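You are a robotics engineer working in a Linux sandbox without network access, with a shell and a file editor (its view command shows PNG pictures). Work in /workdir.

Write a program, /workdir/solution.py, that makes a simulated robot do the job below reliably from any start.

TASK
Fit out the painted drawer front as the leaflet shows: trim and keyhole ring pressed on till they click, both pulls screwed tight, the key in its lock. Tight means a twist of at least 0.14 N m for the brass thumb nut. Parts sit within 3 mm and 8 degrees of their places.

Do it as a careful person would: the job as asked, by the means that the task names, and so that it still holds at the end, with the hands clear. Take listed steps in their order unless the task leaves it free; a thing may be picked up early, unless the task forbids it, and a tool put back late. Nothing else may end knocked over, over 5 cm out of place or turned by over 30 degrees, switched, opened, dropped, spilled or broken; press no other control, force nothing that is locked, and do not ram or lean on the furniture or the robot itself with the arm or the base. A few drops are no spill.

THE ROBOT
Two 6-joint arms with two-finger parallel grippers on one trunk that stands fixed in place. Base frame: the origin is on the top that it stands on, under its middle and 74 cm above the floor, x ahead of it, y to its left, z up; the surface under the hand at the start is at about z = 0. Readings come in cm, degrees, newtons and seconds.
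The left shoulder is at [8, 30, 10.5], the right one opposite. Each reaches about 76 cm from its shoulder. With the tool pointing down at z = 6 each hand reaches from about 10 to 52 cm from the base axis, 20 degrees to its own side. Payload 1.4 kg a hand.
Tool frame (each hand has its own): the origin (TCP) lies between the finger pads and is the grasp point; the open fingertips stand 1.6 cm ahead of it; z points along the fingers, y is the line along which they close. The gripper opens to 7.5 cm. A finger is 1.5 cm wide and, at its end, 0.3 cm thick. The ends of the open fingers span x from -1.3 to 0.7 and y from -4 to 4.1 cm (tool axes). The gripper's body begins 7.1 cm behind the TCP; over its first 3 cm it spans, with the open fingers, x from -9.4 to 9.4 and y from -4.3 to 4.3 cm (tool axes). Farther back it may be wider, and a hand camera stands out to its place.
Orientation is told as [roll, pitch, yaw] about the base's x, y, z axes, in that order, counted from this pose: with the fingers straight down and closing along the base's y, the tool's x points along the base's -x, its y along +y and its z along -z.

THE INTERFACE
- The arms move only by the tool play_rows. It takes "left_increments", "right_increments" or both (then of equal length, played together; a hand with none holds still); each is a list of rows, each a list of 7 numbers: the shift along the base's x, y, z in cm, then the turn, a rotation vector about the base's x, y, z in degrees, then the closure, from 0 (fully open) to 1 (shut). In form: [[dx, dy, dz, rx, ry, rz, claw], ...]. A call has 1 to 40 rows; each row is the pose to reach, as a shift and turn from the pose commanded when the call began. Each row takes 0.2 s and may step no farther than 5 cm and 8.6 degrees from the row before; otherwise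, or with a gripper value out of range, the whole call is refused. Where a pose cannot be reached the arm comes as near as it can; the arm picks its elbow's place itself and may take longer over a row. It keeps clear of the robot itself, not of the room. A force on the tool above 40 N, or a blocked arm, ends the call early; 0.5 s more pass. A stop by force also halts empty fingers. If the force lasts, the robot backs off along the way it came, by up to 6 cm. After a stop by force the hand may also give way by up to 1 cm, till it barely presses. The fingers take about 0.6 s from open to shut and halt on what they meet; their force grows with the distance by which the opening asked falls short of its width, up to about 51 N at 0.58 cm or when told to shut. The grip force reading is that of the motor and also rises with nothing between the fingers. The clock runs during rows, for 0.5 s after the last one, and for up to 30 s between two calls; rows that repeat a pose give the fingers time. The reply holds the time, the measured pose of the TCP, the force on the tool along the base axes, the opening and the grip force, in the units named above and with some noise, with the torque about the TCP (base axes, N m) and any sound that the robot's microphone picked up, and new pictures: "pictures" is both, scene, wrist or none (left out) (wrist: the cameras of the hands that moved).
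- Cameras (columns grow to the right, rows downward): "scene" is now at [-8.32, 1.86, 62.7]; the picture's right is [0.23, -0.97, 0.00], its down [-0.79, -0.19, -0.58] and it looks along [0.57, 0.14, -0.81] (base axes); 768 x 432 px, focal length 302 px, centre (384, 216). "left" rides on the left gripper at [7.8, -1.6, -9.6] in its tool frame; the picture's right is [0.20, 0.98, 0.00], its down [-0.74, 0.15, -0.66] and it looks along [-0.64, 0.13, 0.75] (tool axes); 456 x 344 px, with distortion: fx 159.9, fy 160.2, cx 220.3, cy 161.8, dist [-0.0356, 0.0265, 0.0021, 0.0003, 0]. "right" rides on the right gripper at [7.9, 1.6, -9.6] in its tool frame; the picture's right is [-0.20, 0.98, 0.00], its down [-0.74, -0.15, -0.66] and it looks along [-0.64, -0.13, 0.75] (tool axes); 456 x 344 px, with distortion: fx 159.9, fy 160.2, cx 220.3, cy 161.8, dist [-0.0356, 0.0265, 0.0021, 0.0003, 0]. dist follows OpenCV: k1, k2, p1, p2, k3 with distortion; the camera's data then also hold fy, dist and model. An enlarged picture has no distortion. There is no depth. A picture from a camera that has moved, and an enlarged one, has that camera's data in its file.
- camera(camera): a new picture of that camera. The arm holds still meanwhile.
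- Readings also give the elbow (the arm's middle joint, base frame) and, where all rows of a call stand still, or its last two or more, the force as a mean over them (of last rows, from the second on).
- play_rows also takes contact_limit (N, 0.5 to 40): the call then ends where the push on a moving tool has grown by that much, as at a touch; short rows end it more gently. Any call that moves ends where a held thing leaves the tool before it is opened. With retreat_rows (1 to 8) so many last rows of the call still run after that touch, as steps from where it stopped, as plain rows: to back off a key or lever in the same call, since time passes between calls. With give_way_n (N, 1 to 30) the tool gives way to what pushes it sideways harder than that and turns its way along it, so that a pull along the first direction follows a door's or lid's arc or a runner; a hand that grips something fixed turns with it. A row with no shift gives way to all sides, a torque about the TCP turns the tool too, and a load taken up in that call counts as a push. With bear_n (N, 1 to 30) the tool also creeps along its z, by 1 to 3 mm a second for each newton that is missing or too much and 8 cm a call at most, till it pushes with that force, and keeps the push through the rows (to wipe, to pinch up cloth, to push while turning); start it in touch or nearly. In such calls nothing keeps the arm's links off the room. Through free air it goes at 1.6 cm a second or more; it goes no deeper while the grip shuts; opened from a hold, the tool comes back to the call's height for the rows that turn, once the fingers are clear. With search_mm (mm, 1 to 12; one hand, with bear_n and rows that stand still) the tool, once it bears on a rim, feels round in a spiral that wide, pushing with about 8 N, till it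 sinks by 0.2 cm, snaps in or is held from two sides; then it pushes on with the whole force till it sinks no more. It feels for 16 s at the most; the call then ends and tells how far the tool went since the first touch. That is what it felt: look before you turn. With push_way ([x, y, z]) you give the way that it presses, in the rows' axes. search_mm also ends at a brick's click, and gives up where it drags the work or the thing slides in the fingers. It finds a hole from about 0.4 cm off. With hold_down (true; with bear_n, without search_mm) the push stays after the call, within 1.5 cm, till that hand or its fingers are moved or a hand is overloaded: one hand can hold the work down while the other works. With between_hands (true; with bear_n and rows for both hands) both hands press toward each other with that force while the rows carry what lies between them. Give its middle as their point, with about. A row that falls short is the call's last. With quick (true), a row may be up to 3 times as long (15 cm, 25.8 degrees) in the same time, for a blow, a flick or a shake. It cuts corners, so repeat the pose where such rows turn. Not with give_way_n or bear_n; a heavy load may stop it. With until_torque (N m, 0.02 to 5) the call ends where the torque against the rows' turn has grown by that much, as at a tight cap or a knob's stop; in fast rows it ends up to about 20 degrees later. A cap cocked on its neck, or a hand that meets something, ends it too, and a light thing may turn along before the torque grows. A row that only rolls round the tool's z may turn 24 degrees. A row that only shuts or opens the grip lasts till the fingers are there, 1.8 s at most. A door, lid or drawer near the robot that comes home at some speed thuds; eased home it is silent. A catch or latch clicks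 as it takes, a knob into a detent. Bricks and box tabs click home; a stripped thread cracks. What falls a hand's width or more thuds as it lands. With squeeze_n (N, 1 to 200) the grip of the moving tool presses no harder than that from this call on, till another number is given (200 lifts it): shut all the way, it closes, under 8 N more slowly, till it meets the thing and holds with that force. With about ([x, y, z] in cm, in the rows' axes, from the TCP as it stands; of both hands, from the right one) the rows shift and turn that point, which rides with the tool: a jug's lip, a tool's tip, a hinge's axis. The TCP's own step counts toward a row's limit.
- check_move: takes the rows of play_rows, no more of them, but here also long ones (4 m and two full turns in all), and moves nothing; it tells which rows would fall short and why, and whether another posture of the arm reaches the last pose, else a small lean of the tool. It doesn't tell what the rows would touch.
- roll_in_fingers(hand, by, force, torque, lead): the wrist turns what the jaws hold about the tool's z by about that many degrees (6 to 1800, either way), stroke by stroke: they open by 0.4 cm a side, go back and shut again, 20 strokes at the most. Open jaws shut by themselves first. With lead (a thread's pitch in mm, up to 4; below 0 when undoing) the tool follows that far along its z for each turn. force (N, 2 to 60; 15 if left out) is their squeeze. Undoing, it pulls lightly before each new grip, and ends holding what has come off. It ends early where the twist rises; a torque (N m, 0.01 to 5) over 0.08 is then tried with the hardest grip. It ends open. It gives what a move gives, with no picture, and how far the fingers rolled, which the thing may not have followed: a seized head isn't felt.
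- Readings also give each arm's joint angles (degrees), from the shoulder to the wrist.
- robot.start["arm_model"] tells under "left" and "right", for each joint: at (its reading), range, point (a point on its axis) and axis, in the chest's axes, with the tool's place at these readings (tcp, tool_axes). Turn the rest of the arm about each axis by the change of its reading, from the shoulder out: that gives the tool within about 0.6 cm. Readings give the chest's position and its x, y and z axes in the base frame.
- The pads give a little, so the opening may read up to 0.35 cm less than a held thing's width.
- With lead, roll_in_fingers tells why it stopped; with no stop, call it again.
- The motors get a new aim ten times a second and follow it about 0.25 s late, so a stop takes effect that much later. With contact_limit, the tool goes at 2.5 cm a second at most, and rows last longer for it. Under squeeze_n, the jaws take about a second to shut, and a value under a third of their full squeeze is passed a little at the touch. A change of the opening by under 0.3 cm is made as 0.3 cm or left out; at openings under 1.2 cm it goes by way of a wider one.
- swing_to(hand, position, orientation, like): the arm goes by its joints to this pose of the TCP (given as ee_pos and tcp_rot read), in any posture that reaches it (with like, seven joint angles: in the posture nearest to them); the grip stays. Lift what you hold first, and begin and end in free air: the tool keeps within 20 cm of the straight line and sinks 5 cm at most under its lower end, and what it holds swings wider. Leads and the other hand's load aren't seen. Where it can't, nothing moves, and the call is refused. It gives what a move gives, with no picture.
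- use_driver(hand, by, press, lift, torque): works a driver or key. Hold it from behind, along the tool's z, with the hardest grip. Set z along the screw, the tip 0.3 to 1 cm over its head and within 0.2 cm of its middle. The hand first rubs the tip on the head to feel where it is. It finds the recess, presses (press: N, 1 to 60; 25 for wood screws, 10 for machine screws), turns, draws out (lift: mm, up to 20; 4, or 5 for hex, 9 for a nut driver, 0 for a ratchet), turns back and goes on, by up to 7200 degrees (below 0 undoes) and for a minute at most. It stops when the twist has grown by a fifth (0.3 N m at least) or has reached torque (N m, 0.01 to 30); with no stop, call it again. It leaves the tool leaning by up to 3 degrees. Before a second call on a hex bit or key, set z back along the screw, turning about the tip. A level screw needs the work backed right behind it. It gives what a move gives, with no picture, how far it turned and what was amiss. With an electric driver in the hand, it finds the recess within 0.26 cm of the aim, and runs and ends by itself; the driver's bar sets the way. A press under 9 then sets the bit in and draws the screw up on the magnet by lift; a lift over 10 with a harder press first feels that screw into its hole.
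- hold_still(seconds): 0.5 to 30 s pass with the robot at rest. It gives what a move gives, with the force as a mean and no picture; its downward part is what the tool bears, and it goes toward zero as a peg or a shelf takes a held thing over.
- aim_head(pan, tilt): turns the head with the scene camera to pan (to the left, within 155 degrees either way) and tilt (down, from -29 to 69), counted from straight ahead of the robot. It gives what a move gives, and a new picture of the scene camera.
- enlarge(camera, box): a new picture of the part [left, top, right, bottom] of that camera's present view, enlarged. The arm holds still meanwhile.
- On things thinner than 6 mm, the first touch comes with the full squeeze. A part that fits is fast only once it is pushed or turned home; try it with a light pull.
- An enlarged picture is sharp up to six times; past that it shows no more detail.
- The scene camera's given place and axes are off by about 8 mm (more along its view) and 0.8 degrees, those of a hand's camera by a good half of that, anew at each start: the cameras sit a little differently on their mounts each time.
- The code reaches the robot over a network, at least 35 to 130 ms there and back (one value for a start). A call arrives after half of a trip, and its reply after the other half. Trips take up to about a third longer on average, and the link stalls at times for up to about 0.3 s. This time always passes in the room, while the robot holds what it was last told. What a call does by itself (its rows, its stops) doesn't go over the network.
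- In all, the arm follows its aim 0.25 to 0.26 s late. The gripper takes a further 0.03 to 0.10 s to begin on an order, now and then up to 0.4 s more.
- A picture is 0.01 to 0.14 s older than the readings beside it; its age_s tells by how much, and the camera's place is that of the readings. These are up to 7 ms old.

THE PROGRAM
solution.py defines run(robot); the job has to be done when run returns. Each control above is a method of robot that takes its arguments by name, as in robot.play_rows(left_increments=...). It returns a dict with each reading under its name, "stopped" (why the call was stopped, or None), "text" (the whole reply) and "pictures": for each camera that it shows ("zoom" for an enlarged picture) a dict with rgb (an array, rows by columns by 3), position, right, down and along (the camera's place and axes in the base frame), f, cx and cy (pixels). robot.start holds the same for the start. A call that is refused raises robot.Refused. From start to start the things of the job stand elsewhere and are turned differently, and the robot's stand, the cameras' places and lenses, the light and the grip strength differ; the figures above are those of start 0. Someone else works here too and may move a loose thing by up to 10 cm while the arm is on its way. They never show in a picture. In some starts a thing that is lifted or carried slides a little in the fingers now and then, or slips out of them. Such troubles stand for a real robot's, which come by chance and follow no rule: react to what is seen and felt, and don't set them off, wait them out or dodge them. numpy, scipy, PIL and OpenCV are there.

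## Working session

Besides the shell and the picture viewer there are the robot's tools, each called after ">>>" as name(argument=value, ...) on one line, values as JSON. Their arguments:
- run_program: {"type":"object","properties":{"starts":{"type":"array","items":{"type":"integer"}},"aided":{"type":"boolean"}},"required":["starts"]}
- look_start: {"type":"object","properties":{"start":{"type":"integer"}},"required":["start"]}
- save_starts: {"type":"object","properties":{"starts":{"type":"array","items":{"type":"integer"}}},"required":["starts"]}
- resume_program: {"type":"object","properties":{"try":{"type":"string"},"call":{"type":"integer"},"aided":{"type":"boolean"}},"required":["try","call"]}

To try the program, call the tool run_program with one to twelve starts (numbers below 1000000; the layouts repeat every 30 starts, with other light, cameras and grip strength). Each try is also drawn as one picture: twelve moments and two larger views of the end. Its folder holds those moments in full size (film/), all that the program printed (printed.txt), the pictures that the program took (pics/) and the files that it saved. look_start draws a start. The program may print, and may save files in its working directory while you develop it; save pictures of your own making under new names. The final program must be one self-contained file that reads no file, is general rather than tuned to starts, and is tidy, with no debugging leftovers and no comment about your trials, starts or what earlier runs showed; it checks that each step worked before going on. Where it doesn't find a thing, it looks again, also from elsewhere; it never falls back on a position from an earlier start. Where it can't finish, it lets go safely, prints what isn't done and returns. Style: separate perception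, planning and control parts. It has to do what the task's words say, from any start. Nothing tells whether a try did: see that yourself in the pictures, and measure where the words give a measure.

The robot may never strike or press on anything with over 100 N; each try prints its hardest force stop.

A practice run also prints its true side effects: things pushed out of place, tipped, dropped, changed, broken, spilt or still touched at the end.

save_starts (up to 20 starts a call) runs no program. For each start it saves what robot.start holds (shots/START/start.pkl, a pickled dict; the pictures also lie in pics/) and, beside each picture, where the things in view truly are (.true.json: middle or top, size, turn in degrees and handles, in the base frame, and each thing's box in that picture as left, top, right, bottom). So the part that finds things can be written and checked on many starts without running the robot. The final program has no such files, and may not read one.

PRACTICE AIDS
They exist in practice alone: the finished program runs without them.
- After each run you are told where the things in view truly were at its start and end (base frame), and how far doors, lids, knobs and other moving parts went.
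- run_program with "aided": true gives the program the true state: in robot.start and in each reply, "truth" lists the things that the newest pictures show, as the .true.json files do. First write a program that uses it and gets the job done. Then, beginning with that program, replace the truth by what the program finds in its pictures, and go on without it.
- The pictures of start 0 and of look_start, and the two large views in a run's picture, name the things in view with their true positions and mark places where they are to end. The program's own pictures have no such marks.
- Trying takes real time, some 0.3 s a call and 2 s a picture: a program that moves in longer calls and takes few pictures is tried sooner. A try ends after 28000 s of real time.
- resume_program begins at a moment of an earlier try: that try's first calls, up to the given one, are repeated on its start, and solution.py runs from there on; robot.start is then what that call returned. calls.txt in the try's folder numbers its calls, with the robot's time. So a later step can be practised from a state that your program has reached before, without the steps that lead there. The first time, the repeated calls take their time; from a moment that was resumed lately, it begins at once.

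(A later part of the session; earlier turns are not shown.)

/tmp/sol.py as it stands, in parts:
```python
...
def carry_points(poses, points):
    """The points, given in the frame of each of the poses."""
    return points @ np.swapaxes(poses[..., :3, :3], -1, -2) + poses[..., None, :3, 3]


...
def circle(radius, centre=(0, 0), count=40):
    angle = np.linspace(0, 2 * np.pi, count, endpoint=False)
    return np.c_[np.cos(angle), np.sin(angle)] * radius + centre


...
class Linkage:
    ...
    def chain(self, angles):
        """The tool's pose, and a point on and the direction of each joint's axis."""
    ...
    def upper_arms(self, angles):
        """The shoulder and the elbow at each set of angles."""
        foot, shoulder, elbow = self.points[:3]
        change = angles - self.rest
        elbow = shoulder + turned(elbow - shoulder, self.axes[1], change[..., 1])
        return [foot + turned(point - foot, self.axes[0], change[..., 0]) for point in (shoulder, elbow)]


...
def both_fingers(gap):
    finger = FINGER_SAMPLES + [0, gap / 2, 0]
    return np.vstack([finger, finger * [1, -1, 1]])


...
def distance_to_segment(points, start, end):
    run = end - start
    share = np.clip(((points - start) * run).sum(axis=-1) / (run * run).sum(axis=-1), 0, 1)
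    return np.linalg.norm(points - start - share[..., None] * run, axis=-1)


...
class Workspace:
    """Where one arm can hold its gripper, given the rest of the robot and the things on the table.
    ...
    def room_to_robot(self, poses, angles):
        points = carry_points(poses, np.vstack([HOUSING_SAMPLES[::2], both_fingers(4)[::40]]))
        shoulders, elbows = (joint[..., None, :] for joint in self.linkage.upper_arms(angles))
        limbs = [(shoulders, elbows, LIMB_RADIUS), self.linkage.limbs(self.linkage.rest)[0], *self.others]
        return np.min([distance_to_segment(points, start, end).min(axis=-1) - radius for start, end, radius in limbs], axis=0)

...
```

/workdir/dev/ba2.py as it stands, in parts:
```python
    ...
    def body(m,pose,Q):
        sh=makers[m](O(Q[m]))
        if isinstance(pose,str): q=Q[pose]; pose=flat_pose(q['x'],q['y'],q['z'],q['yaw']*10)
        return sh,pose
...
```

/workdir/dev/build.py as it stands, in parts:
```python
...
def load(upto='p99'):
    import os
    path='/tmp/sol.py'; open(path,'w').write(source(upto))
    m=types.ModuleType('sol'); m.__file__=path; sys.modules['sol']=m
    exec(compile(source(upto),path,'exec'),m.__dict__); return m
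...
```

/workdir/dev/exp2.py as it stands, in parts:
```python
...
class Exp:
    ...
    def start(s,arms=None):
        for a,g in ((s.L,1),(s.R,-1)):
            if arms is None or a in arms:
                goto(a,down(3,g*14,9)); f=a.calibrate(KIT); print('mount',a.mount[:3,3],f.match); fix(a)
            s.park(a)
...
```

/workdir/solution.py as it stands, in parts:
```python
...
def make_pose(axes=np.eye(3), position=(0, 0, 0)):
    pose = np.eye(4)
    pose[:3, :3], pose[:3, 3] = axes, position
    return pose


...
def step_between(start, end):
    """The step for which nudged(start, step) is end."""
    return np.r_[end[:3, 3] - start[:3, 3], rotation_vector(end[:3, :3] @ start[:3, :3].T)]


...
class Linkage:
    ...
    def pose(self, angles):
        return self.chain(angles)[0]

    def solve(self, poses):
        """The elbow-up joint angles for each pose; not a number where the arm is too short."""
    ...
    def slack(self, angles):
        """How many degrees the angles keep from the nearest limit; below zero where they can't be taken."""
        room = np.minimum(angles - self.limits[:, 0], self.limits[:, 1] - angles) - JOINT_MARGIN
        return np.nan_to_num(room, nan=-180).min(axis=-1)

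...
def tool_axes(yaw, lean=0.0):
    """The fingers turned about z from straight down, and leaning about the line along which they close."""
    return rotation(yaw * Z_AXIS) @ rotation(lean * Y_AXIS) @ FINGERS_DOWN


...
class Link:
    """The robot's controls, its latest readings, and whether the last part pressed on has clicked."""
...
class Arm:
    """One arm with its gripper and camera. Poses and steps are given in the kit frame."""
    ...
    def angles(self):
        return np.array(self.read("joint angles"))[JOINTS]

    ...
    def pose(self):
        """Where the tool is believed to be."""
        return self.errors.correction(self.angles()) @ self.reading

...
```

```bash
cd /workdir; cat dev/harness.py | head -150; ls; ls runs 2>/dev/null | tail -3; sed -n 1,200p dev/rows.py
```

```text
"""Tracing, checkpoints and replay for development runs. install(globals(), ...) wraps the program."""
import pickle, time, sys, io, os, traceback, resource, functools, glob
import numpy as np, cv2
np.set_printoptions(precision=2,suppress=True,linewidth=200)
class Rec:
    def __init__(s,robot,n=0):
        s.r=robot; s.start=robot.start; s.Refused=robot.Refused; s.n=n; s.f=open('log.pkl','wb'); s.t=robot.start.get('t',0); s.deadline=1e99
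        pickle.dump((0,'start',{},robot.start),s.f)
    def __getattr__(s,name):
        f=getattr(s.r,name)
        def g(**k):
            t=time.time(); s.n+=1
            if t>s.deadline: raise Done
            try: o=f(**k)
            except s.Refused as e:
                pickle.dump((s.n,name,k,{'refused':str(e)}),s.f); raise
            c={a:b for a,b in o.items() if a!='text'}; c['_wall']=time.time()-t
            c['pictures']={a:{x:y for x,y in b.items() if x!='rgb'} for a,b in o.get('pictures',{}).items()}
            pickle.dump((s.n,name,k,c),s.f); s.f.flush(); s.t=o.get('t',s.t)
            return o
        return g
def read_log(folder):
    out=[]
    with open(folder+'/log.pkl','rb') as f:
        while True:
            try: out.append(pickle.load(f))
            except Exception: return out
@functools.lru_cache(None)
def picture_files(folder):
    L=read_log(folder); calls=[e[0] for e in L[1:] if e[3].get('pictures')]
    files=sorted((f for f in glob.glob(folder+'/pics/*.png') if not os.path.basename(f).startswith('000')),key=lambda f:int(os.path.basename(f).split('_')[0]))
    return dict(zip(calls[::-1],files[::-1])) if len(files)>len(calls)+3 else dict(zip(calls,files))
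def registry(G):
    R={'KEY_IN_HOLDER':G['KEY_IN_HOLDER']}
    for k in G['LEAFLET_ORDER']:
        R['kind '+k.name]=k
        for i,s in enumerate(k.seats): R[f'seat {k.name} {i}']=s
    for n,v in G.items():
        if isinstance(v,type) and v.__module__==G['Job'].__module__: R['class '+n]=v
    return R
def freeze(G,job,path):
    R={id(v):n for n,v in registry(G).items()}; R[id(job.head.link.robot)]='robot'; R[id(job.bench.made)]='made'
    def enc(o,memo):
        if id(o) in R: return ('ref',R[id(o)])
        if id(o) in memo: return ('old',memo[id(o)])
        if id(type(o)) in R:
            memo[id(o)]=i=len(memo); return ('obj',i,R[id(type(o))],{k:enc(v,memo) for k,v in vars(o).items() if k not in('smooth','widened')})
        if isinstance(o,dict) and 'text' not in o: return ('dict',{k:enc(v,memo) for k,v in o.items()})
        if isinstance(o,list): return ('list',[enc(v,memo) for v in o])
        return ('raw',o)
    pickle.dump(enc(job,{}),open(path,'wb'))
def thaw(G,path,robot):
    R=registry(G); R['robot']=robot; R['made']={}; memo={}
    def dec(e):
        if e[0]=='ref': return R[e[1]]
        if e[0]=='old': return memo[e[1]]
        if e[0]=='obj':
            o=memo[e[1]]=object.__new__(R[e[2]]); o.__dict__.update({k:dec(v) for k,v in e[3].items()})
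            if e[2]=='class Relief': o.widened={}
            return o
        if e[0]=='dict': return {k:dec(v) for k,v in e[1].items()}
        if e[0]=='list': return [dec(v) for v in e[1]]
        return e[1]
    return dec(pickle.load(open(path,'rb')))
def trace(G,rec,out,checkpoints=True):
    t0=time.time(); sb=G['step_between']; last={}
    def say(*a): print(f'{rec.n:4d} {rec.t:6.0f} {time.time()-t0:5.0f}',*a,file=out,flush=True)
    def P(T): return f"{T[:3,3]} y{G['yaw_of'](T):.0f} t{G['tilt_of'](T):.0f}"
    def tool(T): return f"{T[:3,3]} y{G['yaw_of'](T@G['make_pose'](G['FINGERS_DOWN'])):.0f} l{180-G['tilt_of'](T):.0f}"
    def part(p): return f'{p.kind.name} {P(p.pose)} q{p.quality:.2f}'
    def wrap(cls,name,after=None,before=None):
        owner=G[cls] if cls else None; f=getattr(owner,name) if cls else G[name]
        @functools.wraps(f)
        def g(*a,**k):
            b=before(*a,**k) if before else None
            r=f(*a,**k)
            if after: after(r,b,*a,**k)
            return r
        setattr(owner,name,g) if cls else G.__setitem__(name,g)
    def F(arm): return f"F{np.array(arm.read('contact_force'))} M{np.array(arm.read('moment'))} gap{arm.gap()} g{arm.read('grasp_force')} s{arm.strain()}"
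    wrap(None,'fit_shape',lambda r,b,*a,**k: last.update(fit=r))
    wrap('Head','find_kit',lambda r,b,s: say('kit',P(r),'m%.2f'%last['fit'].match))
    wrap('Head','overview',lambda r,b,*a: say('overview m%.2f'%last['fit'].match,r[1].size))
    wrap(None,'find_leaflet',lambda r,b,v: say('leaflet',P(r)))
    wrap(None,'survey',lambda r,b,bench,*a,**k: say('survey:',*['\n       '+part(p) for p in bench.loose() if p not in b],'\n       lost:',[p.kind.name for p in b if p not in bench.parts],'known',len(bench.loose())),lambda bench,*a,**k: list(bench.parts))
    wrap('Arm','calibrate',lambda r,b,s,*a: say('calibrate',s.side,s.mount[:3,3],'m%.2f'%last['fit'].match))
    wrap('Arm','sighting',lambda r,b,*a: last.setdefault('ms',[]).append('%.2f'%r.match))
    wrap('ArmErrors','loosen',None,lambda s: say('  LOOSEN'))
    wrap('Arm','locate',lambda r,b,s,*a: last.update(loc=f"loc{sb(b,s.pose())} m"+'/'.join(last.pop('ms'))+('' if r else ' LOST')),lambda s,*a: s.pose())
    wrap('Hand','look',lambda r,b,s,points=None: points is None and say('  look',last['loc']))
    wrap('Hand','measure',lambda r,b,s,p: say('  measure',last['loc'],'->',part(r[0]),'d',sb(p.pose,r[0].pose)))
    wrap('Hand','watch',lambda r,b,s,goal=None: say('  watch',last['loc'],'dH',sb(s.arm.pose()@b,s.held_pose()),'m%.2f/%.2f/%.2f'%(last['grip1'],last.pop('grip5',0),last.pop('grip10',0)),*(['err',sb(goal,s.held_pose())] if goal is not None else [])),lambda s,*a: s.grip)
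    wrap('Hand','travel',lambda r,b,s,q: say(' travel',s.arm.side,tool(s.arm.pose()),'miss',sb(s.arm.errors.true_pose(q),s.arm.pose())[:3],'%.0fs'%(rec.t-b)),lambda *a: rec.t)
    wrap('Job','plan',lambda m,b,s,p: say('plan',part(p),m.side,'cost %.1f'%m.cost+(' aside %.2f'%m.aside if m.aside else ''),'take',tool(m.tool()),'->','seat' if m.seat is not None else 'STOP',P(m.goal),tool(m.goal@m.grasp),'%.1fs'%(time.process_time()-b)),lambda *a: time.process_time())
    wrap('Job','search_near',None,lambda s,p: say('search_near',p))
    wrap('Arm','set_gap',lambda r,b,s,g: say('  set_gap %.2f'%g,tool(s.pose()),F(s)))
    wrap('Arm','feel_for_hole',lambda r,b,s: say('  FEEL',sb(b,s.pose()),F(s),{k:v for k,v in s.link.readings.items() if not k.startswith(('left','right','chest','head','t','pic'))}),lambda s: s.pose())
    wrap('Arm','press',lambda r,b,s,f: say('  press',f,'clicked',s.link.clicked,sb(b,s.pose())[:3],F(s)),lambda s,f: s.pose())
    wrap('Fitter','sink',lambda r,b,s,d: say('  sink',sb(s.goal,s.hand.held_pose()),F(s.arm)))
    wrap('Arm','descend',lambda r,b,s,T: say('  descend',r,'miss',sb(T,s.pose())[:3],F(s)))
    wrap('Fitter','take_over',None,lambda s: say('TAKE OVER')); wrap('NutTurner','take_over',None,lambda s: say('TAKE OVER'))
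    wrap('Arm','wriggle',lambda r,b,s,d: say('  wriggle',sb(b,s.pose()),F(s)),lambda s,d: s.pose())
    wrap('Fitter','press_again',None,lambda *a: say('PRESS AGAIN'))
    wrap('Hand','back_off',None,lambda s: say('BACK OFF',s.arm.side,F(s.arm)))
    wrap('Arm','roll',lambda r,b,s,poses,o,**k: say('  roll',len(poses),'%.1f'%o,k,'miss',sb(poses[-1],s.pose()),F(s),r and 'STOPPED '+r[:60]))
    wrap('Arm','follow',lambda r,b,s,poses: say('  follow %.0f'%sb(poses[0],poses[-1])[5],sb(b,s.pose()),F(s)),lambda s,*a: s.pose())
    wrap('NutTurner','tighten',lambda r,b,s: say('  tighten',r,'idle %.2f'%s.idle,'span',s.span))
    wrap('Hand','fit_grip',lambda r,b,s,v,g,l,t: last.update({f'grip{t}':r.match}))
    wrap('Fitter','heed_touch',lambda r,b,s: say('  heed',sb(b,s.hand.held_pose())),lambda s: s.hand.held_pose())
    wrap('NutTurner','height',lambda r,b,s: say('  height %.3f'%r,'m%.2f'%last['fit'].match,last['loc']))
    def heard(r,b,s,control,**k):
        if r.get('heard') or r.get('stopped'): say('   HEARD',r.get('heard'),(r.get('stopped') or '')[:150])
    wrap('Link','call',heard)
    def begin(job,kind):
        say('=====',kind.name,'cpu %.0f rss %.0f'%(time.process_time(),resource.getrusage(0).ru_maxrss/1e3))
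        if checkpoints: freeze(G,job,f'job_{rec.n}.pkl')
    wrap('Job','fit_one',None,begin)
    init=G['Setback'].__init__
    def raised(s,*a): init(s,*a); say('SETBACK',*a)
    G['Setback'].__init__=raised
    return say
def install(G,resume=None,steps=None,quiet=True,only=None,wall=None):
    real=G['run']
    def run(robot):
        cv2.setNumThreads(1)
        rec=Rec(robot,resume[1] if resume else 0); out=open('trace.txt','w'); say=trace(G,rec,out); count=[0]
        if quiet: G['print']=lambda *a: (say('PRINT',*a), count.__setitem__(0,count[0]+1) if a[0].startswith('Setback') else print(*a))
        if steps:
            f=G['Job'].fit_one; done=[0]
            def limited(s,k):
                if done[0]>=steps: raise G['Unfinished']('the trial ends here')
                done[0]+=1; f(s,k)
            G['Job'].fit_one=limited
        t0=time.time()
        if wall:
            rec.deadline=t0+wall+420
            f2=G['Job'].carry
            def timed(s,k):
                if time.time()-t0>wall: raise G['Unfinished']('the trial ends here')
                return f2(s,k)
            G['Job'].carry=timed
        start=int(os.getcwd().split('start')[-1].split('_')[0]) if only else 0
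        if only and start in only:
            K=dict(zip('LSRlrgPBNK',G['LEAFLET_ORDER']))
            def some(job):
                left=''; job.take_stock()
                for c in only[start]:
                    try: job.fit_one(K[c])
                    except G['Unfinished'] as e: say('UNFINISHED',e); left+=c
                job.withdraw(); print('left:',left)
dev
pics
runs
shots
solution.py
src
src_020
src_021
start0
021_start17
021_start4
021_start5
import sys; sys.path.insert(0,'/workdir/dev')
from harness import *
# rows.py run_start from to: commanded last row and readings of each move
L=read_log('/workdir/runs/'+sys.argv[1].replace('_','_start')); a,b=map(int,sys.argv[2:4]); prev={}
for n,name,k,o in L[1:]:
    if name!='play_rows': continue
    side='left' if 'left_increments' in k else 'right'; R=np.array(k[side+'_increments'])
    if 'refused' in o: continue
    p=np.array(o[side+'_ee_pos']); d=p-prev.get(side,p); prev[side]=p
    if a<=n<=b: print(n,side[0],len(R),'cmd',R[-1,:6].round(2),'moved',d.round(2),'at',p,'F',o[side+'_contact_force'],(o['stopped'] or '')[:30])
```

```bash
cd /workdir; cat src/p50*.py src/p65*.py src/p90*.py
```

```text
# ======================================================================================
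# Planning: the arms' kinematics
# ======================================================================================

JOINTS = [0, 1, 3, 4, 5, 6]
JOINT_MARGIN = np.array([5, 5, 8, 3, 5, 4])
PARKED = np.array([-45.0, -10, 95, 70, 90, 0])
LIMB_RADIUS = 4.5


def signed_angle(axis, source, target):
    """The turn about the axis that takes the source direction nearest to the target; rows broadcast."""
    sine = (np.cross(source, target) * axis).sum(axis=-1)
    cosine = (source * target).sum(axis=-1) - (source * axis).sum(axis=-1) * (target * axis).sum(axis=-1)
    return np.degrees(np.arctan2(sine, cosine))


def turned(vectors, axis, angle):
    """The vectors turned about the axis; rows broadcast."""
    angle = np.radians(np.asarray(angle))[..., None]
    along = axis * (vectors * axis).sum(axis=-1, keepdims=True)
    return along + (vectors - along) * np.cos(angle) + np.cross(axis, vectors) * np.sin(angle)


class Linkage:
    """One arm's six joints in the kit frame: a swivel, three parallel hinges, a wrist yaw and a roll."""

    def __init__(self, model, chest):
        self.rest = np.array(model["at"])[JOINTS]
        self.limits = np.array(model["range"])[JOINTS]
        self.points = apply(chest, np.array(model["point"])[JOINTS])
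        self.axes = np.array([unit(axis) for axis in np.array(model["axis"])[JOINTS]]) @ chest[:3, :3].T
        self.tool = chest @ make_pose(Rotation.from_matrix(np.transpose(model["tool_axes"])).as_matrix(), model["tcp"])
        self.wrist = self.points[4] + self.axes[4] * ((self.points[5] - self.points[4]) @ self.axes[4])

    def chain(self, angles):
        """The tool's pose, and a point on and the direction of each joint's axis."""
        link, points, axes = np.eye(4), [], []
        for point, axis, change in zip(self.points, self.axes, angles - self.rest):
            points.append(apply(link, point))
            axes.append(link[:3, :3] @ axis)
            turn = rotation(axis * change)
            link = link @ make_pose(turn, point - turn @ point)
        return link @ self.tool, np.array(points), np.array(axes)

    def pose(self, angles):
        return self.chain(angles)[0]

    def solve(self, poses):
        """The elbow-up joint angles for each pose; not a number where the arm is too short."""
        change = np.asarray(poses) @ inverse(self.tool)
        swivel, hinge, yaw, roll = self.axes[[0, 1, 4, 5]]
        foot, shoulder, elbow, cuff = self.points[:4]
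        wrist = change[..., :3, :3] @ self.wrist + change[..., :3, 3] - foot
        first = signed_angle(swivel, np.cross(hinge, Z_AXIS), wrist)
        wrist, roll_now, yaw_now = (turned(v, swivel, -first) for v in (wrist, change[..., :3, :3] @ roll,
                                                                        change[..., :3, :3] @ yaw))
        pitch = signed_angle(hinge, np.cross(hinge, roll), np.cross(hinge, roll_now))
        span = wrist + foot - turned(self.wrist - cuff, hinge, pitch) - shoulder
        upper, lower = elbow - shoulder, cuff - elbow
        lengths = np.linalg.norm([upper, lower], axis=1)
        cosine = ((span ** 2).sum(axis=-1) - lengths @ lengths) / (2 * lengths.prod())
        third = np.degrees(np.arccos(np.where(np.abs(cosine) < 1, cosine, np.nan))) - signed_angle(hinge, upper, lower)
        second = signed_angle(hinge, upper + turned(lower, hinge, third), span)
        yaw_axis = turned(yaw, hinge, pitch)
        fifth = signed_angle(yaw_axis, turned(roll, hinge, pitch), roll_now)
        sixth = signed_angle(roll_now, yaw_axis, yaw_now)
        angles = self.rest + np.stack([first, second, third, pitch - second - third, fifth, sixth], axis=-1)
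        middle = self.limits.mean(axis=1)
        return (angles - middle + 180) % 360 - 180 + middle

    def slack(self, angles):
        """How many degrees the angles keep from the nearest limit; below zero where they can't be taken."""
        room = np.minimum(angles - self.limits[:, 0], self.limits[:, 1] - angles) - JOINT_MARGIN
        return np.nan_to_num(room, nan=-180).min(axis=-1)

    def limbs(self, angles):
        """The arm from its foot to its camera, as a list of (start, end, radius)."""
        tool, points, _ = self.chain(angles)
        nodes = [points[0] - 7 * Z_AXIS, points[0] + 7 * Z_AXIS, *points[2:4], *apply(tool, [(-4.4, 0, -11), (6, 0, -9.5)])]
        return [(start, end, LIMB_RADIUS) for start, end in zip(nodes, nodes[1:])]

    def upper_arms(self, angles):
        """The shoulder and the elbow at each set of angles."""
        foot, shoulder, elbow = self.points[:3]
        change = angles - self.rest
        elbow = shoulder + turned(elbow - shoulder, self.axes[1], change[..., 1])
        return [foot + turned(point - foot, self.axes[0], change[..., 0]) for point in (shoulder, elbow)]


# ======================================================================================
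# Control: the robot's cameras and arms
# ======================================================================================

class Setback(Exception):
    """A step hasn't worked, but may be tried again."""


class Unfinished(Exception):
    """A step can't be done."""


@contextlib.contextmanager
def setback_noted():
    try:
        yield
    except Setback as setback:
        print(f"Setback: {setback}")


def camera_pose(picture):
    axes = np.transpose([picture["right"], picture["down"], picture["along"]])
    return make_pose(Rotation.from_matrix(axes).as_matrix(), picture["position"])


def view_of(picture, pose):
    return View(picture["rgb"], picture["f"], (picture["cx"], picture["cy"]), pose)


class Link:
    """The robot's controls, its latest readings, and whether the last part pressed on has clicked."""

    def __init__(self, robot):
        self.robot, self.start, self.readings = robot, robot.start, robot.start
        self.base = np.eye(4)
        self.clicked = False

    def call(self, control, **arguments):
        try:
            reply = getattr(self.robot, control)(**arguments)
        except self.robot.Refused as refusal:
            raise Setback(f"the robot refused {control}: {refusal}") from refusal
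        if "left_ee_pos" in reply:
            self.readings = reply
        for sound in re.findall("snap|click|pop", reply.get("heard") or ""):
            self.clicked = sound != "pop"
        return reply

    def picture(self, camera, low, high):
        return self.call("enlarge", camera=camera, box=[round(float(value)) for value in (*low, *high)])["pictures"]["zoom"]

    def mosaic(self, camera, lens, low, high, zoom):
        """A window of the view `lens`, put together from enlarged pictures."""
        tile = lens.size / zoom
        counts = np.ceil((high - low) / tile - 0.05).astype(int)
        lasts = np.maximum(high - tile, 0)
        focal, centre = zoom * lens.focal, zoom * (lens.centre - low)
        rgb = np.zeros((*(zoom * (high - low))[::-1], 3), np.uint8)
        covered = np.zeros(rgb.shape[:2], np.uint8)
        for corner in itertools.product(*map(np.linspace, np.minimum(low, lasts), lasts, counts)):
            picture = self.picture(camera, corner, corner + tile)
            scale = focal / picture["f"]
            warp = np.c_[scale * np.eye(2), centre - 0.5 - scale * (np.array([picture["cx"], picture["cy"]]) - 0.5)]
            inside = cv2.warpAffine(np.ones(picture["rgb"].shape[:2], np.uint8), warp, covered.shape[::-1])
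            pixels = cv2.warpAffine(picture["rgb"], warp, covered.shape[::-1], flags=cv2.INTER_CUBIC, borderMode=cv2.BORDER_REPLICATE)
            fresh = (inside > 0) | (cv2.dilate(inside, np.ones((25, 25))) > covered)
            rgb[fresh] = pixels[fresh]
            covered |= inside
        return View(rgb, focal, centre, lens.pose)


class Head:
    TILT = 56

    def __init__(self, link):
        self.link = link

    def aim(self, pan):
        picture = self.link.call("aim_head", pan=float(pan), tilt=self.TILT)["pictures"]["scene"]
        return view_of(picture, self.link.base @ camera_pose(picture))

    def find_kit(self):
        """The kit's pose in the base frame."""
        picture = self.link.start["pictures"]["scene"]
        fits = []
        for view in itertools.chain([view_of(picture, camera_pose(picture))], map(self.aim, (0, 30, -30, 60, -60))):
            fits.append(find_kit(view))
            if fits[-1].match > 0.6:
                break
        best = max(fits, key=lambda fit: fit.match)
        if best.match < 0.35:
            raise Setback("the drawer front isn't in sight")
        return flat_pose(*best.pose[:2, 3], -TABLE_LEVEL, yaw_of(best.pose))

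    def overview(self, scenery, robot):
        """A wide view and an enlarged one of the kit and the table round it, in the kit frame."""
        x, y, _ = inverse(self.link.base)[:3, 3]
        lens = self.aim(np.degrees(np.arctan2(y, x + 8)))
        view = self.link.mosaic("scene", lens, *lens.window(at_height(rectangle(26, 52, (6, 0)), TABLE_LEVEL), 0), 3)
        for coarse in (view.halved(), view):
            fit = fit_shape([coarse], scenery, np.eye(4), spread(0.8, 0.8), 14, in_front=robot, enough=0.6)
            lens.pose = view.pose = inverse(fit.pose) @ view.pose
        return lens, view


# ======================================================================================
# The job
# ======================================================================================

class Job:
    ATTEMPTS = 14
    SEARCH_PLACES = [np.array([x, s * y, SHEET_LEVEL]) for ring in
                     (((17, 41), (2, 42), (-12, 36), (15, 28)), ((21, 12), (0, 12), (-13, 12))) for s in SIGNS for x, y in ring]

    def __init__(self, robot):
        link = Link(robot)
        self.head, self.bench = Head(link), Bench()
        link.base = inverse(self.head.find_kit())
        left, right = Arm(link, "left"), Arm(link, "right")
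        mast = (*apply(link.base, [(0, 0, 0), (-3, 0, 60)]), 3.0)
        self.hands = {arm.side: Hand(arm, self.bench, [mast, *other.linkage.limbs(PARKED)])
                      for arm, other in ((left, right), (right, left))}
        self.trouble = np.zeros(3)    # where the last setback happened

    def use(self, side):
        """Parks the other hand, and makes this one ready."""
        for other in self.hands.keys() - {side}:
            self.hands[other].park()
        if not self.hands[side].calibrated:
            self.hands[side].calibrate()
        return self.hands[side]

    # ---- finding parts

    def search_from_above(self):
        bodies = []
        for hand in self.hands.values():
            hand.park()
            bodies += [(limbs_shape(hand.arm.linkage.limbs(hand.arm.angles())), np.eye(4)), hand.arm.gripper()]
        wide, enlarged = self.head.overview(self.bench.scenery(), bodies)
        self.bench.leaflet = self.bench.leaflet or moved(leaflet_pieces(), find_leaflet(wide))
        known = list(self.bench.parts)
        self.bench.clutter = survey(self.bench, enlarged, bodies).clutter()
        for part in set(self.bench.parts) - set(known):
            part.quality = min(part.quality, SURE_QUALITY - 0.01)

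    def search_near(self, place):
        ways = {side: hand.space().vantage(place[None], (0, 0, 12), range(-90, 91, 30)) for side, hand in self.hands.items()}
        side = min(ways, key=lambda side: ways[side][0] + self.hands[side].parked)
        if np.isfinite(ways[side][0]):
            hand = self.use(side)
            hand.arm.opening = OPEN_GAP
            hand.hover(ways[side][1])
            hand.look()
            hand.search()

    def searches(self):
        """Ways to look for a part: with the head, then with a hand, first near where one has gone missing."""
        for _ in range(3):
            yield self.search_from_above
            for place in sorted(self.SEARCH_PLACES, key=lambda place: np.linalg.norm(place - self.trouble)):
                yield functools.partial(self.search_near, place)
            yield self.bench.expect_key

    def take_stock(self):
        """Looks round once, until all the parts are well seen, so that no hand comes down on one."""
        with setback_noted():
            self.search_from_above()
        for place in [part.middle() for part in self.bench.loose() if part.quality < 0.6] + self.SEARCH_PLACES:
            if not self.bench.knows_all(0.6):
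                with setback_noted():
                    self.search_near(place)

    def find(self, kind, searches):
        """The loose part to take next: one that is in the way on the board, else the one that was seen best."""
        while not self.bench.loose(kind):
            search = next(searches, None)
            if search is None:
                raise Unfinished(f"no {kind.name} is to be found")
            search()
        return max(self.bench.loose(kind), key=lambda part: part.quality + within(part.middle(), BOARD_OUTLINE))

    # ---- fitting parts

    def plan(self, part):
        part.pose = self.bench.relief([part]).unsunk(part.kind.shape, part.pose)
        spaces = {side: hand.space([part]) for side, hand in self.hands.items()}
        planner = MovePlanner(part.kind, self.bench.seats_under(part) or self.bench.free_seats(part.kind), spaces)
        others = [other.pose for other in self.bench.loose(part.kind) if other is not part]
        move = planner.best(part.pose, others, {side: hand.arm.pose() for side, hand in self.hands.items()})
        if not np.isfinite(move.cost):
            self.bench.refute(part)
            raise Setback(f"the {part.kind.name} can't be taken where it lies")
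        return move

    def approach(self, part):
        """Brings a hand over the part until a close look bears out the plan; gives the part as seen, and the plan."""
        move = self.plan(part)
        for looks_left in (3, 2, 1, 0):
            hand = self.use(move.side)
            hand.arm.opening = move.width + part.kind.play
            hand.hover(move.tool(), 5)
            if looks_left:
                part = hand.examine(part)
                before, move = move, self.plan(part)
                if move.resembles(before):
                    break
        return part, move

    def carry(self, part):
        """Takes the part to a seat, or to a stop on its way there; tells whether it is fitted."""
        part, move = self.approach(part)
        hand = self.hands[move.side]
        if move.seat is None:
            hand.take(part, move)
            hand.put_down(move.goal)
            return False
        fitter = (NutTurner if part.kind.fixing == "screw" else Fitter)(hand, part, move)
        if self.bench.seats_under(part):
            fitter.take_over()
        else:
            hand.take(part, move)
            fitter.put_on()
        fitter.finish()
        part.pose, part.seat, hand.arm.link.clicked = fitter.goal, move.seat, False
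        return True

    def recover(self):
        """Frees the hands after a setback, and looks there for any part that has gone missing."""
        for hand in self.hands.values():
            if hand.blind_looks > 6:
                raise Unfinished("the drawer front isn't seen where it was")
            if not hand.parked:
                self.trouble = hand.arm.pose()[:3, 3] * [1, 1, 0]
                hand.back_off()
        if not self.bench.knows_all():
            self.search_near(self.trouble)

    def fit_one(self, kind):
        searches, upset = self.searches(), False
        for _ in range(self.ATTEMPTS):
            with setback_noted():
                was_upset, upset = upset, True
                if was_upset:
                    self.recover()
                if self.carry(self.find(kind, searches)):
                    return
                upset = False
        raise Unfinished(f"a {kind.name} couldn't be fitted")

    def withdraw(self):
        for hand in [*self.hands.values()] * 3:
            with setback_noted():
                if not hand.parked and (hand.held or hand.arm.pose()[2, 3] < 5):
                    hand.back_off()
                hand.park()

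    def run(self):
        try:
            self.take_stock()
            for kind in LEAFLET_ORDER:
                while self.bench.free_seats(kind):
                    self.fit_one(kind)
            print("The drawer front is fitted out.")
        except Unfinished as reason:
            missing = [f"{len(self.bench.free_seats(kind))} x {kind.name}" for kind in LEAFLET_ORDER if self.bench.free_seats(kind)]
            print(f"Stopped, as {reason}. Not fitted: {', '.join(missing)}.")
        self.withdraw()


def run(robot):
    try:
        job = Job(robot)
    except Setback as reason:
        print(f"Nothing is fitted, as {reason}.")
    else:
        job.run()
```

```bash
cd /workdir; cat dev/build.py; python3 dev/build.py; cat >> solution.py <<'EOF'


def run(robot):
    import pickle
    link = Link(robot)
    arm = Arm(link, "right")
    rng = np.random.default_rng(1)
    out = []
    poses = [make_pose(tool_axes(-93, 7), (16.46, -29.0, 2.2))]
    while len(poses) < 700:
        r, a = rng.uniform(7, 19), rng.uniform(-100, 100)
        p = np.array([6 + r * np.cos(np.radians(a)), -30 + r * np.sin(np.radians(a)), rng.uniform(1.5, 9)])
        T = make_pose(tool_axes(rng.uniform(-180, 180), rng.uniform(-40, 40)), p)
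        if arm.linkage.slack(arm.linkage.solve(T)) > 0:
            poses.append(T)
    for T in poses:
        goal = arm.linkage.solve(T)
        path = [arm.linkage.pose(q) for q in np.linspace(arm.angles(), goal, 9)[1:]]
        rows = [np.r_[step_between(arm.reading, P), 0].tolist() for P in path]
        try:
            r = robot.check_move(right_increments=rows)
        except robot.Refused as e:
            r = {"text": "REFUSED " + str(e)}
        out.append((T, goal, r))
        if len(out) < 4:
            print({k: v for k, v in r.items()})
    pickle.dump(out, open("probe.pkl", "wb"))
EOF
```

```text
import glob,sys,types
def source(upto='p99'):
    return ''.join(open(f).read() for f in sorted(glob.glob('/workdir/src/p*.py')) if f.split('/')[-1][:3]<=upto)
def load(upto='p99'):
    import os
    path='/tmp/sol.py'; open(path,'w').write(source(upto))
    m=types.ModuleType('sol'); m.__file__=path; sys.modules['sol']=m
    exec(compile(source(upto),path,'exec'),m.__dict__); return m
if __name__=='__main__':
    # no argument: the clean program; otherwise the arguments of harness.install, e.g. "steps=3" or "resume=('020_start1',412)" or ""
    tail=f"\n\nimport sys\nsys.path.insert(0,'/workdir/dev')\nimport harness\nharness.install(globals(),{sys.argv[1]})\n" if len(sys.argv)>1 else ''
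    open('/workdir/solution.py','w').write(source()+tail)
```

>>> run_program(starts=[12], aided=true)

```text
start 12: the program ran to its end; ended at 51 s after 700 calls; force stops 0; side effects: none; picture: runs/022_start12/film.png
truly, at the start (base frame, cm): brass back plate middle [22.0, 36.5, 2.9], turned -90.0 degrees; brass bail pull middle [28.1, 35.5, 2.2], turned -90.0 degrees; brass back plate middle [22.0, -32.5, 2.9], turned -90.0 degrees; brass bail pull middle [28.1, -31.5, 2.2], turned -90.0 degrees; drawer key middle [49.5, -36.5, 4.3], turned -90.0 degrees; long moulding middle [43.8, 2.0, 2.1], turned -90.0 degrees; short moulding middle [40.0, 31.0, 2.1], turned -90.0 degrees; left carved leaf middle [37.3, 40.5, 2.0], turned -90.0 degrees; corner rosette middle [48.5, 27.0, 2.1], turned -90.0 degrees; corner rosette middle [49.3, 33.5, 2.1], turned -90.0 degrees; brass thumb nut middle [31.0, 49.4, 1.0], turned -166.0 degrees; brass thumb nut middle [44.5, 41.0, 2.6], turned 90.0 degrees; long moulding middle [48.6, 2.0, 2.1], turned -90.0 degrees; short moulding middle [17.0, -27.4, 0.7], turned 177.0 degrees; right carved leaf middle [37.3, -36.5, 2.0], turned -90.0 degrees; corner rosette middle [44.1, -25.7, 2.1], turned 102.0 degrees
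truly, at the end (base frame, cm): brass back plate middle [22.0, 36.5, 2.9], turned -90.0 degrees; brass bail pull middle [28.1, 35.5, 2.2], turned -90.0 degrees; brass back plate middle [22.0, -32.5, 2.9], turned -90.0 degrees; brass bail pull middle [28.1, -31.5, 2.2], turned -90.0 degrees; drawer key middle [49.5, -36.5, 4.3], turned -90.0 degrees; long moulding middle [43.8, 2.0, 2.1], turned -90.0 degrees; short moulding middle [40.0, 31.0, 2.1], turned -90.0 degrees; left carved leaf middle [37.3, 40.5, 2.0], turned -90.0 degrees; corner rosette middle [48.5, 27.0, 2.1], turned -90.0 degrees; corner rosette middle [49.3, 33.5, 2.1], turned -90.0 degrees; brass thumb nut middle [31.0, 49.4, 1.0], turned -166.0 degrees; brass thumb nut middle [44.5, 41.0, 2.6], turned 90.0 degrees; long moulding middle [48.6, 2.0, 2.1], turned -90.0 degrees; short moulding middle [17.0, -27.4, 0.7], turned 177.0 degrees; right carved leaf middle [37.3, -36.5, 2.0], turned -90.0 degrees; corner rosette middle [44.1, -25.7, 2.1], turned 102.0 degrees
ith the tool turned by [-22.0, 15.0, -13.0] degrees about the base axes)", 'right hand would fall short': "row 8 (row 8: the arm would meet the robot's body; short by 2.1 cm and 6.0 degrees; no clear posture reaches the last pose from here; it does with the tool turned by [-22.0, 15.0, -13.0] degrees about the base axes)", 'truth': [{'name': 'brass back plate', 'centre': [22.0, 36.5, 2.9], 'size': [12.0, 3.8, 1.4], 'yaw': -90.0, 'tilt': 0, 'foot_top_z': [2.2, 3.7]}, {'name': 'brass bail pull', 'centre': [28.1, 35.5, 2.2], 'size': [8.7, 5.9, 1.6], 'yaw': -90.0, 'tilt': 0, 'foot_top_z': [1.4, 3.0]}, {'name': 'brass back plate', 'centre': [22.0, -32.5, 2.9], 'size': [12.0, 3.8, 1.4], 'yaw': -90.0, 'tilt': 0, 'foot_top_z': [2.2, 3.7]}, {'name':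 'brass bail pull', 'centre': [28.1, -31.5, 2.2], 'size': [8.7, 5.9, 1.6], 'yaw': -90.0, 'tilt': 0, 'foot_top_z': [1.4, 3.0]}, {'name': 'drawer key', 'centre': [49.5, -36.5, 4.3], 'size': [2.4, 0.5, 5.8], 'yaw': -90.0, 'tilt': 0, 'foot_top_z': [1.4, 7.2]}, {'name': 'long moulding', 'centre': [43.8, 2.0, 2.1], 'size': [40.0, 1.6, 1.4], 'yaw': -90.0, 'tilt': 0, 'foot_top_z': [1.4, 2.8]}, {'name': 'short moulding', 'centre': [40.0, 31.0, 2.1], 'size': [1.6, 10.0, 1.4], 'yaw': -90.0, 'tilt': 0, 'foot_top_z': [1.4, 2.8]}, {'name': 'left carved leaf', 'centre': [37.3, 40.5, 2.0], 'size': [4.1, 6.7, 1.3], 'yaw': -90.0, 'tilt': 0, 'foot_top_z': [1.4, 2.7]}, {'name': 'corner rosette', 'centre': [48.5, 27.0, 2.1], 'size': [3.4, 3.4, 1.4], 'yaw': -90.0, 'tilt': 0, 'foot_top_z': [1.4, 2.9]}, {'name': 'corner rosette', 'centre': [49.3, 33.5, 2.1], 'size': [3.4, 3.4, 1.4], 'yaw': -90.0, 'tilt': 0, 'foot_top_z': [1.4, 2.9]}, {'name': 'brass thumb nut', 'centre': [31.0, 49.4, 1.0], 'size': [2.2, 2.2, 2.4], 'yaw': -166.0, 'tilt': 120, 'foot_top_z': [-0.7, 2.6]}, {'name': 'brass thumb nut', 'centre': [44.5, 41.0, 2.6], 'size': [2.2, 2.2, 2.4], 'yaw': 90.0, 'tilt': 0, 'foot_top_z': [1.4, 3.8]}, {'name': 'long moulding', 'centre': [48.6, 2.0, 2.1], 'size': [40.0, 1.6, 1.4], 'yaw': -90.0, 'tilt': 0, 'foot_top_z': [1.4, 2.8]}, {'name': 'short moulding', 'centre': [17.0, -27.4, 0.7], 'size': [1.6, 10.0, 1.4], 'yaw': 177.0, 'tilt': 0, 'foot_top_z': [0.0, 1.4]}, {'name': 'right carved leaf', 'centre': [37.3, -36.5, 2.0], 'size': [4.1, 6.7, 1.3], 'yaw': -90.0, 'tilt': 0, 'foot_top_z': [1.4, 2.7]}, {'name': 'corner rosette', 'centre': [44.1, -25.7, 2.1], 'size': [3.4, 3.4, 1.4], 'yaw': 102.0, 'tilt': 0, 'foot_top_z': [1.4, 2.9]}], 'pictures': {}}
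```

```bash
cd /workdir/dev; cat > t.py <<'EOF'
import pickle, numpy as np, collections, re, build
S=build.load()
out=pickle.load(open('../runs/022_start12/probe.pkl','rb'))
for T,q,r in out[:3]: print({k:v for k,v in r.items() if k not in('truth',)})
c=collections.Counter()
for T,q,r in out:
    c[re.sub(r'[-\d.]+','#',r['text'])[:140]]+=1
for k,v in c.most_common(): print(v,k)
EOF
python3 t.py
```

```text
{'stopped': None, 'text': "right hand would fall short: row 7, 8 (row 7: the arm would meet the robot's body; short by 0.3 cm and 1.0 degrees; no clear posture reaches the last pose from here; it does with the tool turned by [2.0, 30.0, 4.0] degrees about the base axes)", 'right hand would fall short': "row 7, 8 (row 7: the arm would meet the robot's body; short by 0.3 cm and 1.0 degrees; no clear posture reaches the last pose from here; it does with the tool turned by [2.0, 30.0, 4.0] degrees about the base axes)", 'pictures': {}}
{'stopped': None, 'text': "right hand would fall short: row 7, 8 (row 7: the arm would meet the robot's body; short by 0.4 cm and 2.0 degrees; no clear posture reaches the last pose from here)", 'right hand would fall short': "row 7, 8 (row 7: the arm would meet the robot's body; short by 0.4 cm and 2.0 degrees; no clear posture reaches the last pose from here)", 'pictures': {}}
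{'stopped': None, 'text': "right hand would fall short: row 8 (row 8: the arm would meet the robot's body; short by 2.1 cm and 6.0 degrees; no clear posture reaches the last pose from here; it does with the tool turned by [-22.0, 15.0, -13.0] degrees about the base axes)", 'right hand would fall short': "row 8 (row 8: the arm would meet the robot's body; short by 2.1 cm and 6.0 degrees; no clear posture reaches the last pose from here; it does with the tool turned by [-22.0, 15.0, -13.0] degrees about the base axes)", 'pictures': {}}
295 every row is in reach
214 right hand would fall short: row # (row #: the arm would meet the robot's body; short by # cm and # degrees; no clear posture reaches the la
151 right hand would fall short: row #, # (row #: the arm would meet the robot's body; short by # cm and # degrees; no clear posture reaches the
27 right hand would fall short: row #, #, # (row #: the arm would meet the robot's body; short by # cm and # degrees; no clear posture reaches 
4 right hand would fall short: row #, # (row #: joint # at its end (# is at the shoulder); short by # cm and # degrees; no clear posture reach
3 right hand would fall short: row # (row #: joint # at its end (# is at the shoulder); short by # cm and # degrees; another posture of the ar
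2 right hand would fall short: row #, # (row #: the arm would meet the robot's body; short by # cm and # degrees; another posture of the arm r
2 right hand would fall short: row # (row #: joint # at its end (# is at the shoulder); short by # cm and # degrees; no clear posture reaches 
1 right hand would fall short: row # (row #: the arm would meet the robot's body; short by # cm and # degrees; another posture of the arm reac
1 right hand would fall short: row #, # (row #: joint # at its end (# is at the shoulder); short by # cm and # degrees; another posture of the
```

```bash
cd /workdir/dev; cat > t.py <<'EOF'
import pickle, numpy as np, collections, re, build
from harness import read_log
np.set_printoptions(precision=2,suppress=True,linewidth=200)
S=build.load()
out=pickle.load(open('../runs/022_start12/probe.pkl','rb'))
st=pickle.load(open('../shots/12/start.pkl','rb'))
class R: start=st
link=S.Link(R); arm=S.Arm(link,'right'); LK=arm.linkage
print(LK.points, LK.limits)
T=np.array([o[0] for o in out]); Q=np.array([o[1] for o in out]); body=np.array(['body' in o[2]['text'] for o in out]); ok=np.array(['every' in o[2]['text'] for o in out])
keep=body|ok; T,Q,body=T[keep],Q[keep],body[keep]
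pickle.dump((T,Q,body),open('/tmp/probe.pkl','wb'))
sp=S.Workspace(arm.errors,[],None,None)
room=sp.room_to_robot(T,Q)
def best(f):
    o=np.argsort(f); b=body[o]; err=np.cumsum(~b)+(b.sum()-np.cumsum(b)); i=err.argmin(); return err[i],f[o][i]
print('n',len(T),'room',best(room), 'max room with body',np.sort(room[body])[-10:])
ch=[LK.chain(q) for q in Q]
P=np.array([c[1] for c in ch])
for j in range(6):
    print('joint',j,best(Q[:,j]),best(-Q[:,j]),'rad',best(np.linalg.norm(P[:,j,:2]-LK.points[0,:2],axis=1)))
res=[]
for x in np.arange(-10,11,2.2):
  for y in (-4,0,4):
    for z in np.arange(-24,3,2):
        p=S.carry_points(T,np.array([[x,y,z]]))[:,0]
        res.append((best(np.linalg.norm(p[:,:2]-LK.points[0,:2],axis=1)),x,y,z))
res.sort(); print(res[:8])
EOF
python3 t.py
```

```text
[[  6.02 -30.     6.42]
 [  8.02 -29.98  10.51]
 [ 19.83 -29.89  34.12]
 [ 45.   -29.68  35.79]
 [ 48.74 -29.66  28.29]
 [ 44.7  -29.67  24.87]] [[-148.  173.]
 [ -88.  118.]
 [   2.  175.]
 [ -88.   88.]
 [   2.  178.]
 [-118.  118.]]
n 690 room (np.int64(123), np.float64(0.8007832169869333)) max room with body [3.44 3.47 3.5  3.51 3.53 3.63 3.68 4.07 4.59 6.64]
joint 0 (np.int64(295), np.float64(163.0930846531581)) (np.int64(295), np.float64(140.8390989440975)) rad (np.int64(279), np.float64(0.0))
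joint 1 (np.int64(174), np.float64(-27.748554565528423)) (np.int64(295), np.float64(80.02194759427248)) rad (np.int64(295), np.float64(2.000099997500131))
joint 2 (np.int64(295), np.float64(165.26779790094787)) (np.int64(159), np.float64(-139.05349389093215)) rad (np.int64(295), np.float64(24.000132299022763))
joint 3 (np.int64(294), np.float64(84.46450877795002)) (np.int64(257), np.float64(-57.891548364508026)) rad (np.int64(159), np.float64(15.173542423637613))
joint 4 (np.int64(295), np.float64(123.69073436043749)) (np.int64(293), np.float64(-53.201190281722745)) rad (np.int64(132), np.float64(19.000181079011867))
joint 5 (np.int64(293), np.float64(112.4406364477071)) (np.int64(295), np.float64(112.60512716040795)) rad (np.int64(123), np.float64(14.913606585116627))
[((np.int64(94), np.float64(13.122822341283317)), np.float64(-1.1999999999999993), 0, np.int64(-6)), ((np.int64(95), np.float64(14.564383781134554)), np.float64(-3.3999999999999995), 0, np.int64(-4)), ((np.int64(96), np.float64(14.063626202240194)), np.float64(-1.1999999999999993), 0, np.int64(-8)), ((np.int64(98), np.float64(13.220497946647617)), np.float64(-1.1999999999999993), 0, np.int64(-4)), ((np.int64(98), np.float64(15.004235376122766)), np.float64(-3.3999999999999995), 0, np.int64(-6)), ((np.int64(99), np.float64(13.704175494080852)), np.float64(-1.1999999999999993), 0, np.int64(-10)), ((np.int64(103), np.float64(14.36511263810751)), np.float64(-3.3999999999999995), 0, np.int64(-8)), ((np.int64(104), np.float64(14.316589348359107)), np.float64(-3.3999999999999995), 0, np.int64(-2))]
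```

```bash
cd /workdir/dev; cat > t.py <<'EOF'
import pickle, numpy as np, build
from scipy.optimize import minimize
np.set_printoptions(precision=2,suppress=True,linewidth=200)
S=build.load()
st=pickle.load(open('../shots/12/start.pkl','rb'))
class R: start=st
link=S.Link(R); arm=S.Arm(link,'right'); LK=arm.linkage
T,Q,body=pickle.load(open('/tmp/probe.pkl','rb'))
sh,el=LK.upper_arms(Q)
def feat(p):
    a=np.array([p[0],0,p[1]]); b=np.array([p[2],0,p[3]])
    pts=S.carry_points(T,np.linspace(a,b,12))
    d1=S.distance_to_segment(pts,np.array([p[4],-30,-5]),np.array([p[4],-30,p[5]])).min(axis=1)-p[6]
    d2=S.distance_to_segment(pts,sh[:,None],el[:,None]).min(axis=1)-p[7]
    return np.minimum(d1,d2)
def loss(p,s):
    f=feat(p); return np.logaddexp(0,np.where(body,f,-f)/s).sum()*s
rng=np.random.default_rng(0)
for k in range(6):
    p=np.array([-4.4,-15,0,0,6,10,11,8])+rng.normal(0,2,8)
    for s in (1,0.3,0.1): p=minimize(loss,p,args=(s,),method='Powell',options=dict(maxfev=2500)).x
    f=feat(p); print(p,((f<0)!=body).sum(),np.sort(f[body])[-5:],np.sort(f[~body])[:5])
EOF
python3 t.py
```

```text
[ -6.59 -15.95  -0.45  -5.98   1.64  44.21  16.17   5.71] 75 [1.59 2.65 2.77 2.98 4.25] [-5.43 -4.19 -3.43 -3.24 -2.67]
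[ -0.12  -6.27 -21.63 -11.97   1.99  19.53  15.74 -10.68] 75 [2.33 2.65 2.81 2.99 4.01] [-4.4  -4.27 -3.12 -3.04 -2.58]
[ -3.64 -35.37  -2.23  -6.37   4.22  50.4    8.55  12.35] 89 [3.84 4.05 4.07 4.7  5.24] [-3.41 -2.63 -2.57 -2.33 -2.32]
[  4.15 -18.15 -12.95   5.26   7.31  11.58  11.61  11.9 ] 83 [2.53 2.65 2.94 3.   4.4 ] [-4.25 -3.48 -3.29 -3.27 -2.35]
[ -2.13 -10.42  -3.75   0.03   2.23  36.81  16.07   2.44] 76 [1.94 1.97 2.09 2.94 4.17] [-5.64 -5.19 -3.24 -2.86 -2.31]
[ -2.12 -10.38  -3.71  -0.07   2.18  55.58  16.12  -1.46] 77 [1.95 1.99 2.07 2.93 4.18] [-5.65 -5.19 -3.28 -2.91 -2.3 ]
```

```bash
cd /workdir/dev; cat > t.py <<'EOF'
import pickle, numpy as np, build, cv2
np.set_printoptions(precision=2,suppress=True,linewidth=200)
S=build.load()
st=pickle.load(open('../shots/12/start.pkl','rb'))
class R: start=st
link=S.Link(R); arm=S.Arm(link,'right'); LK=arm.linkage
T,Q,body=pickle.load(open('/tmp/probe.pkl','rb'))
pts=S.carry_points(T[~body],np.vstack([S.HOUSING_SAMPLES,S.both_fingers(7.5)[::10]])).reshape(-1,3)
tiles=[]
for lo,hi in((0,6),(6,11),(11,16),(16,22),(22,32)):
    im=np.full((400,300,3),255,np.uint8)
    for p in pts[(pts[:,2]>lo)&(pts[:,2]<=hi)]:
        cv2.circle(im,(int((p[0]+8)*8),int(200-(p[1]+30)*8)),1,(200,0,0),-1)
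    cv2.circle(im,(14*8,200),5*8,(0,0,255)); cv2.circle(im,(14*8,200),10*8,(0,0,255)); cv2.putText(im,f'{lo}-{hi}',(5,20),0,.6,(0,0,0)); tiles.append(im)
top=np.hstack(tiles)
im=np.full((400,1500,3),255,np.uint8)
for k,(i,j) in enumerate(((0,1),(1,2),(2,3),(5,2),(0,5))):
    for q,b in zip(Q,body):
        u=lambda j:(q[j]-Q[:,j].min())/np.ptp(Q[:,j])
        cv2.circle(im,(int(k*300+10+u(i)*280),int(390-u(j)*370)),2,(0,0,255) if b else (0,160,0),-1)
    cv2.putText(im,f'q{i} q{j}',(k*300+5,15),0,.5,(0,0,0))
cv2.imwrite('../pics/o.png',np.vstack([top,im])); print(Q.min(0),Q.max(0))
EOF
python3 t.py
```

```text
[-140.84  -80.02  106.56   38.33   52.14 -113.92] [163.09  25.21 165.27  84.7  128.53 113.72]
```

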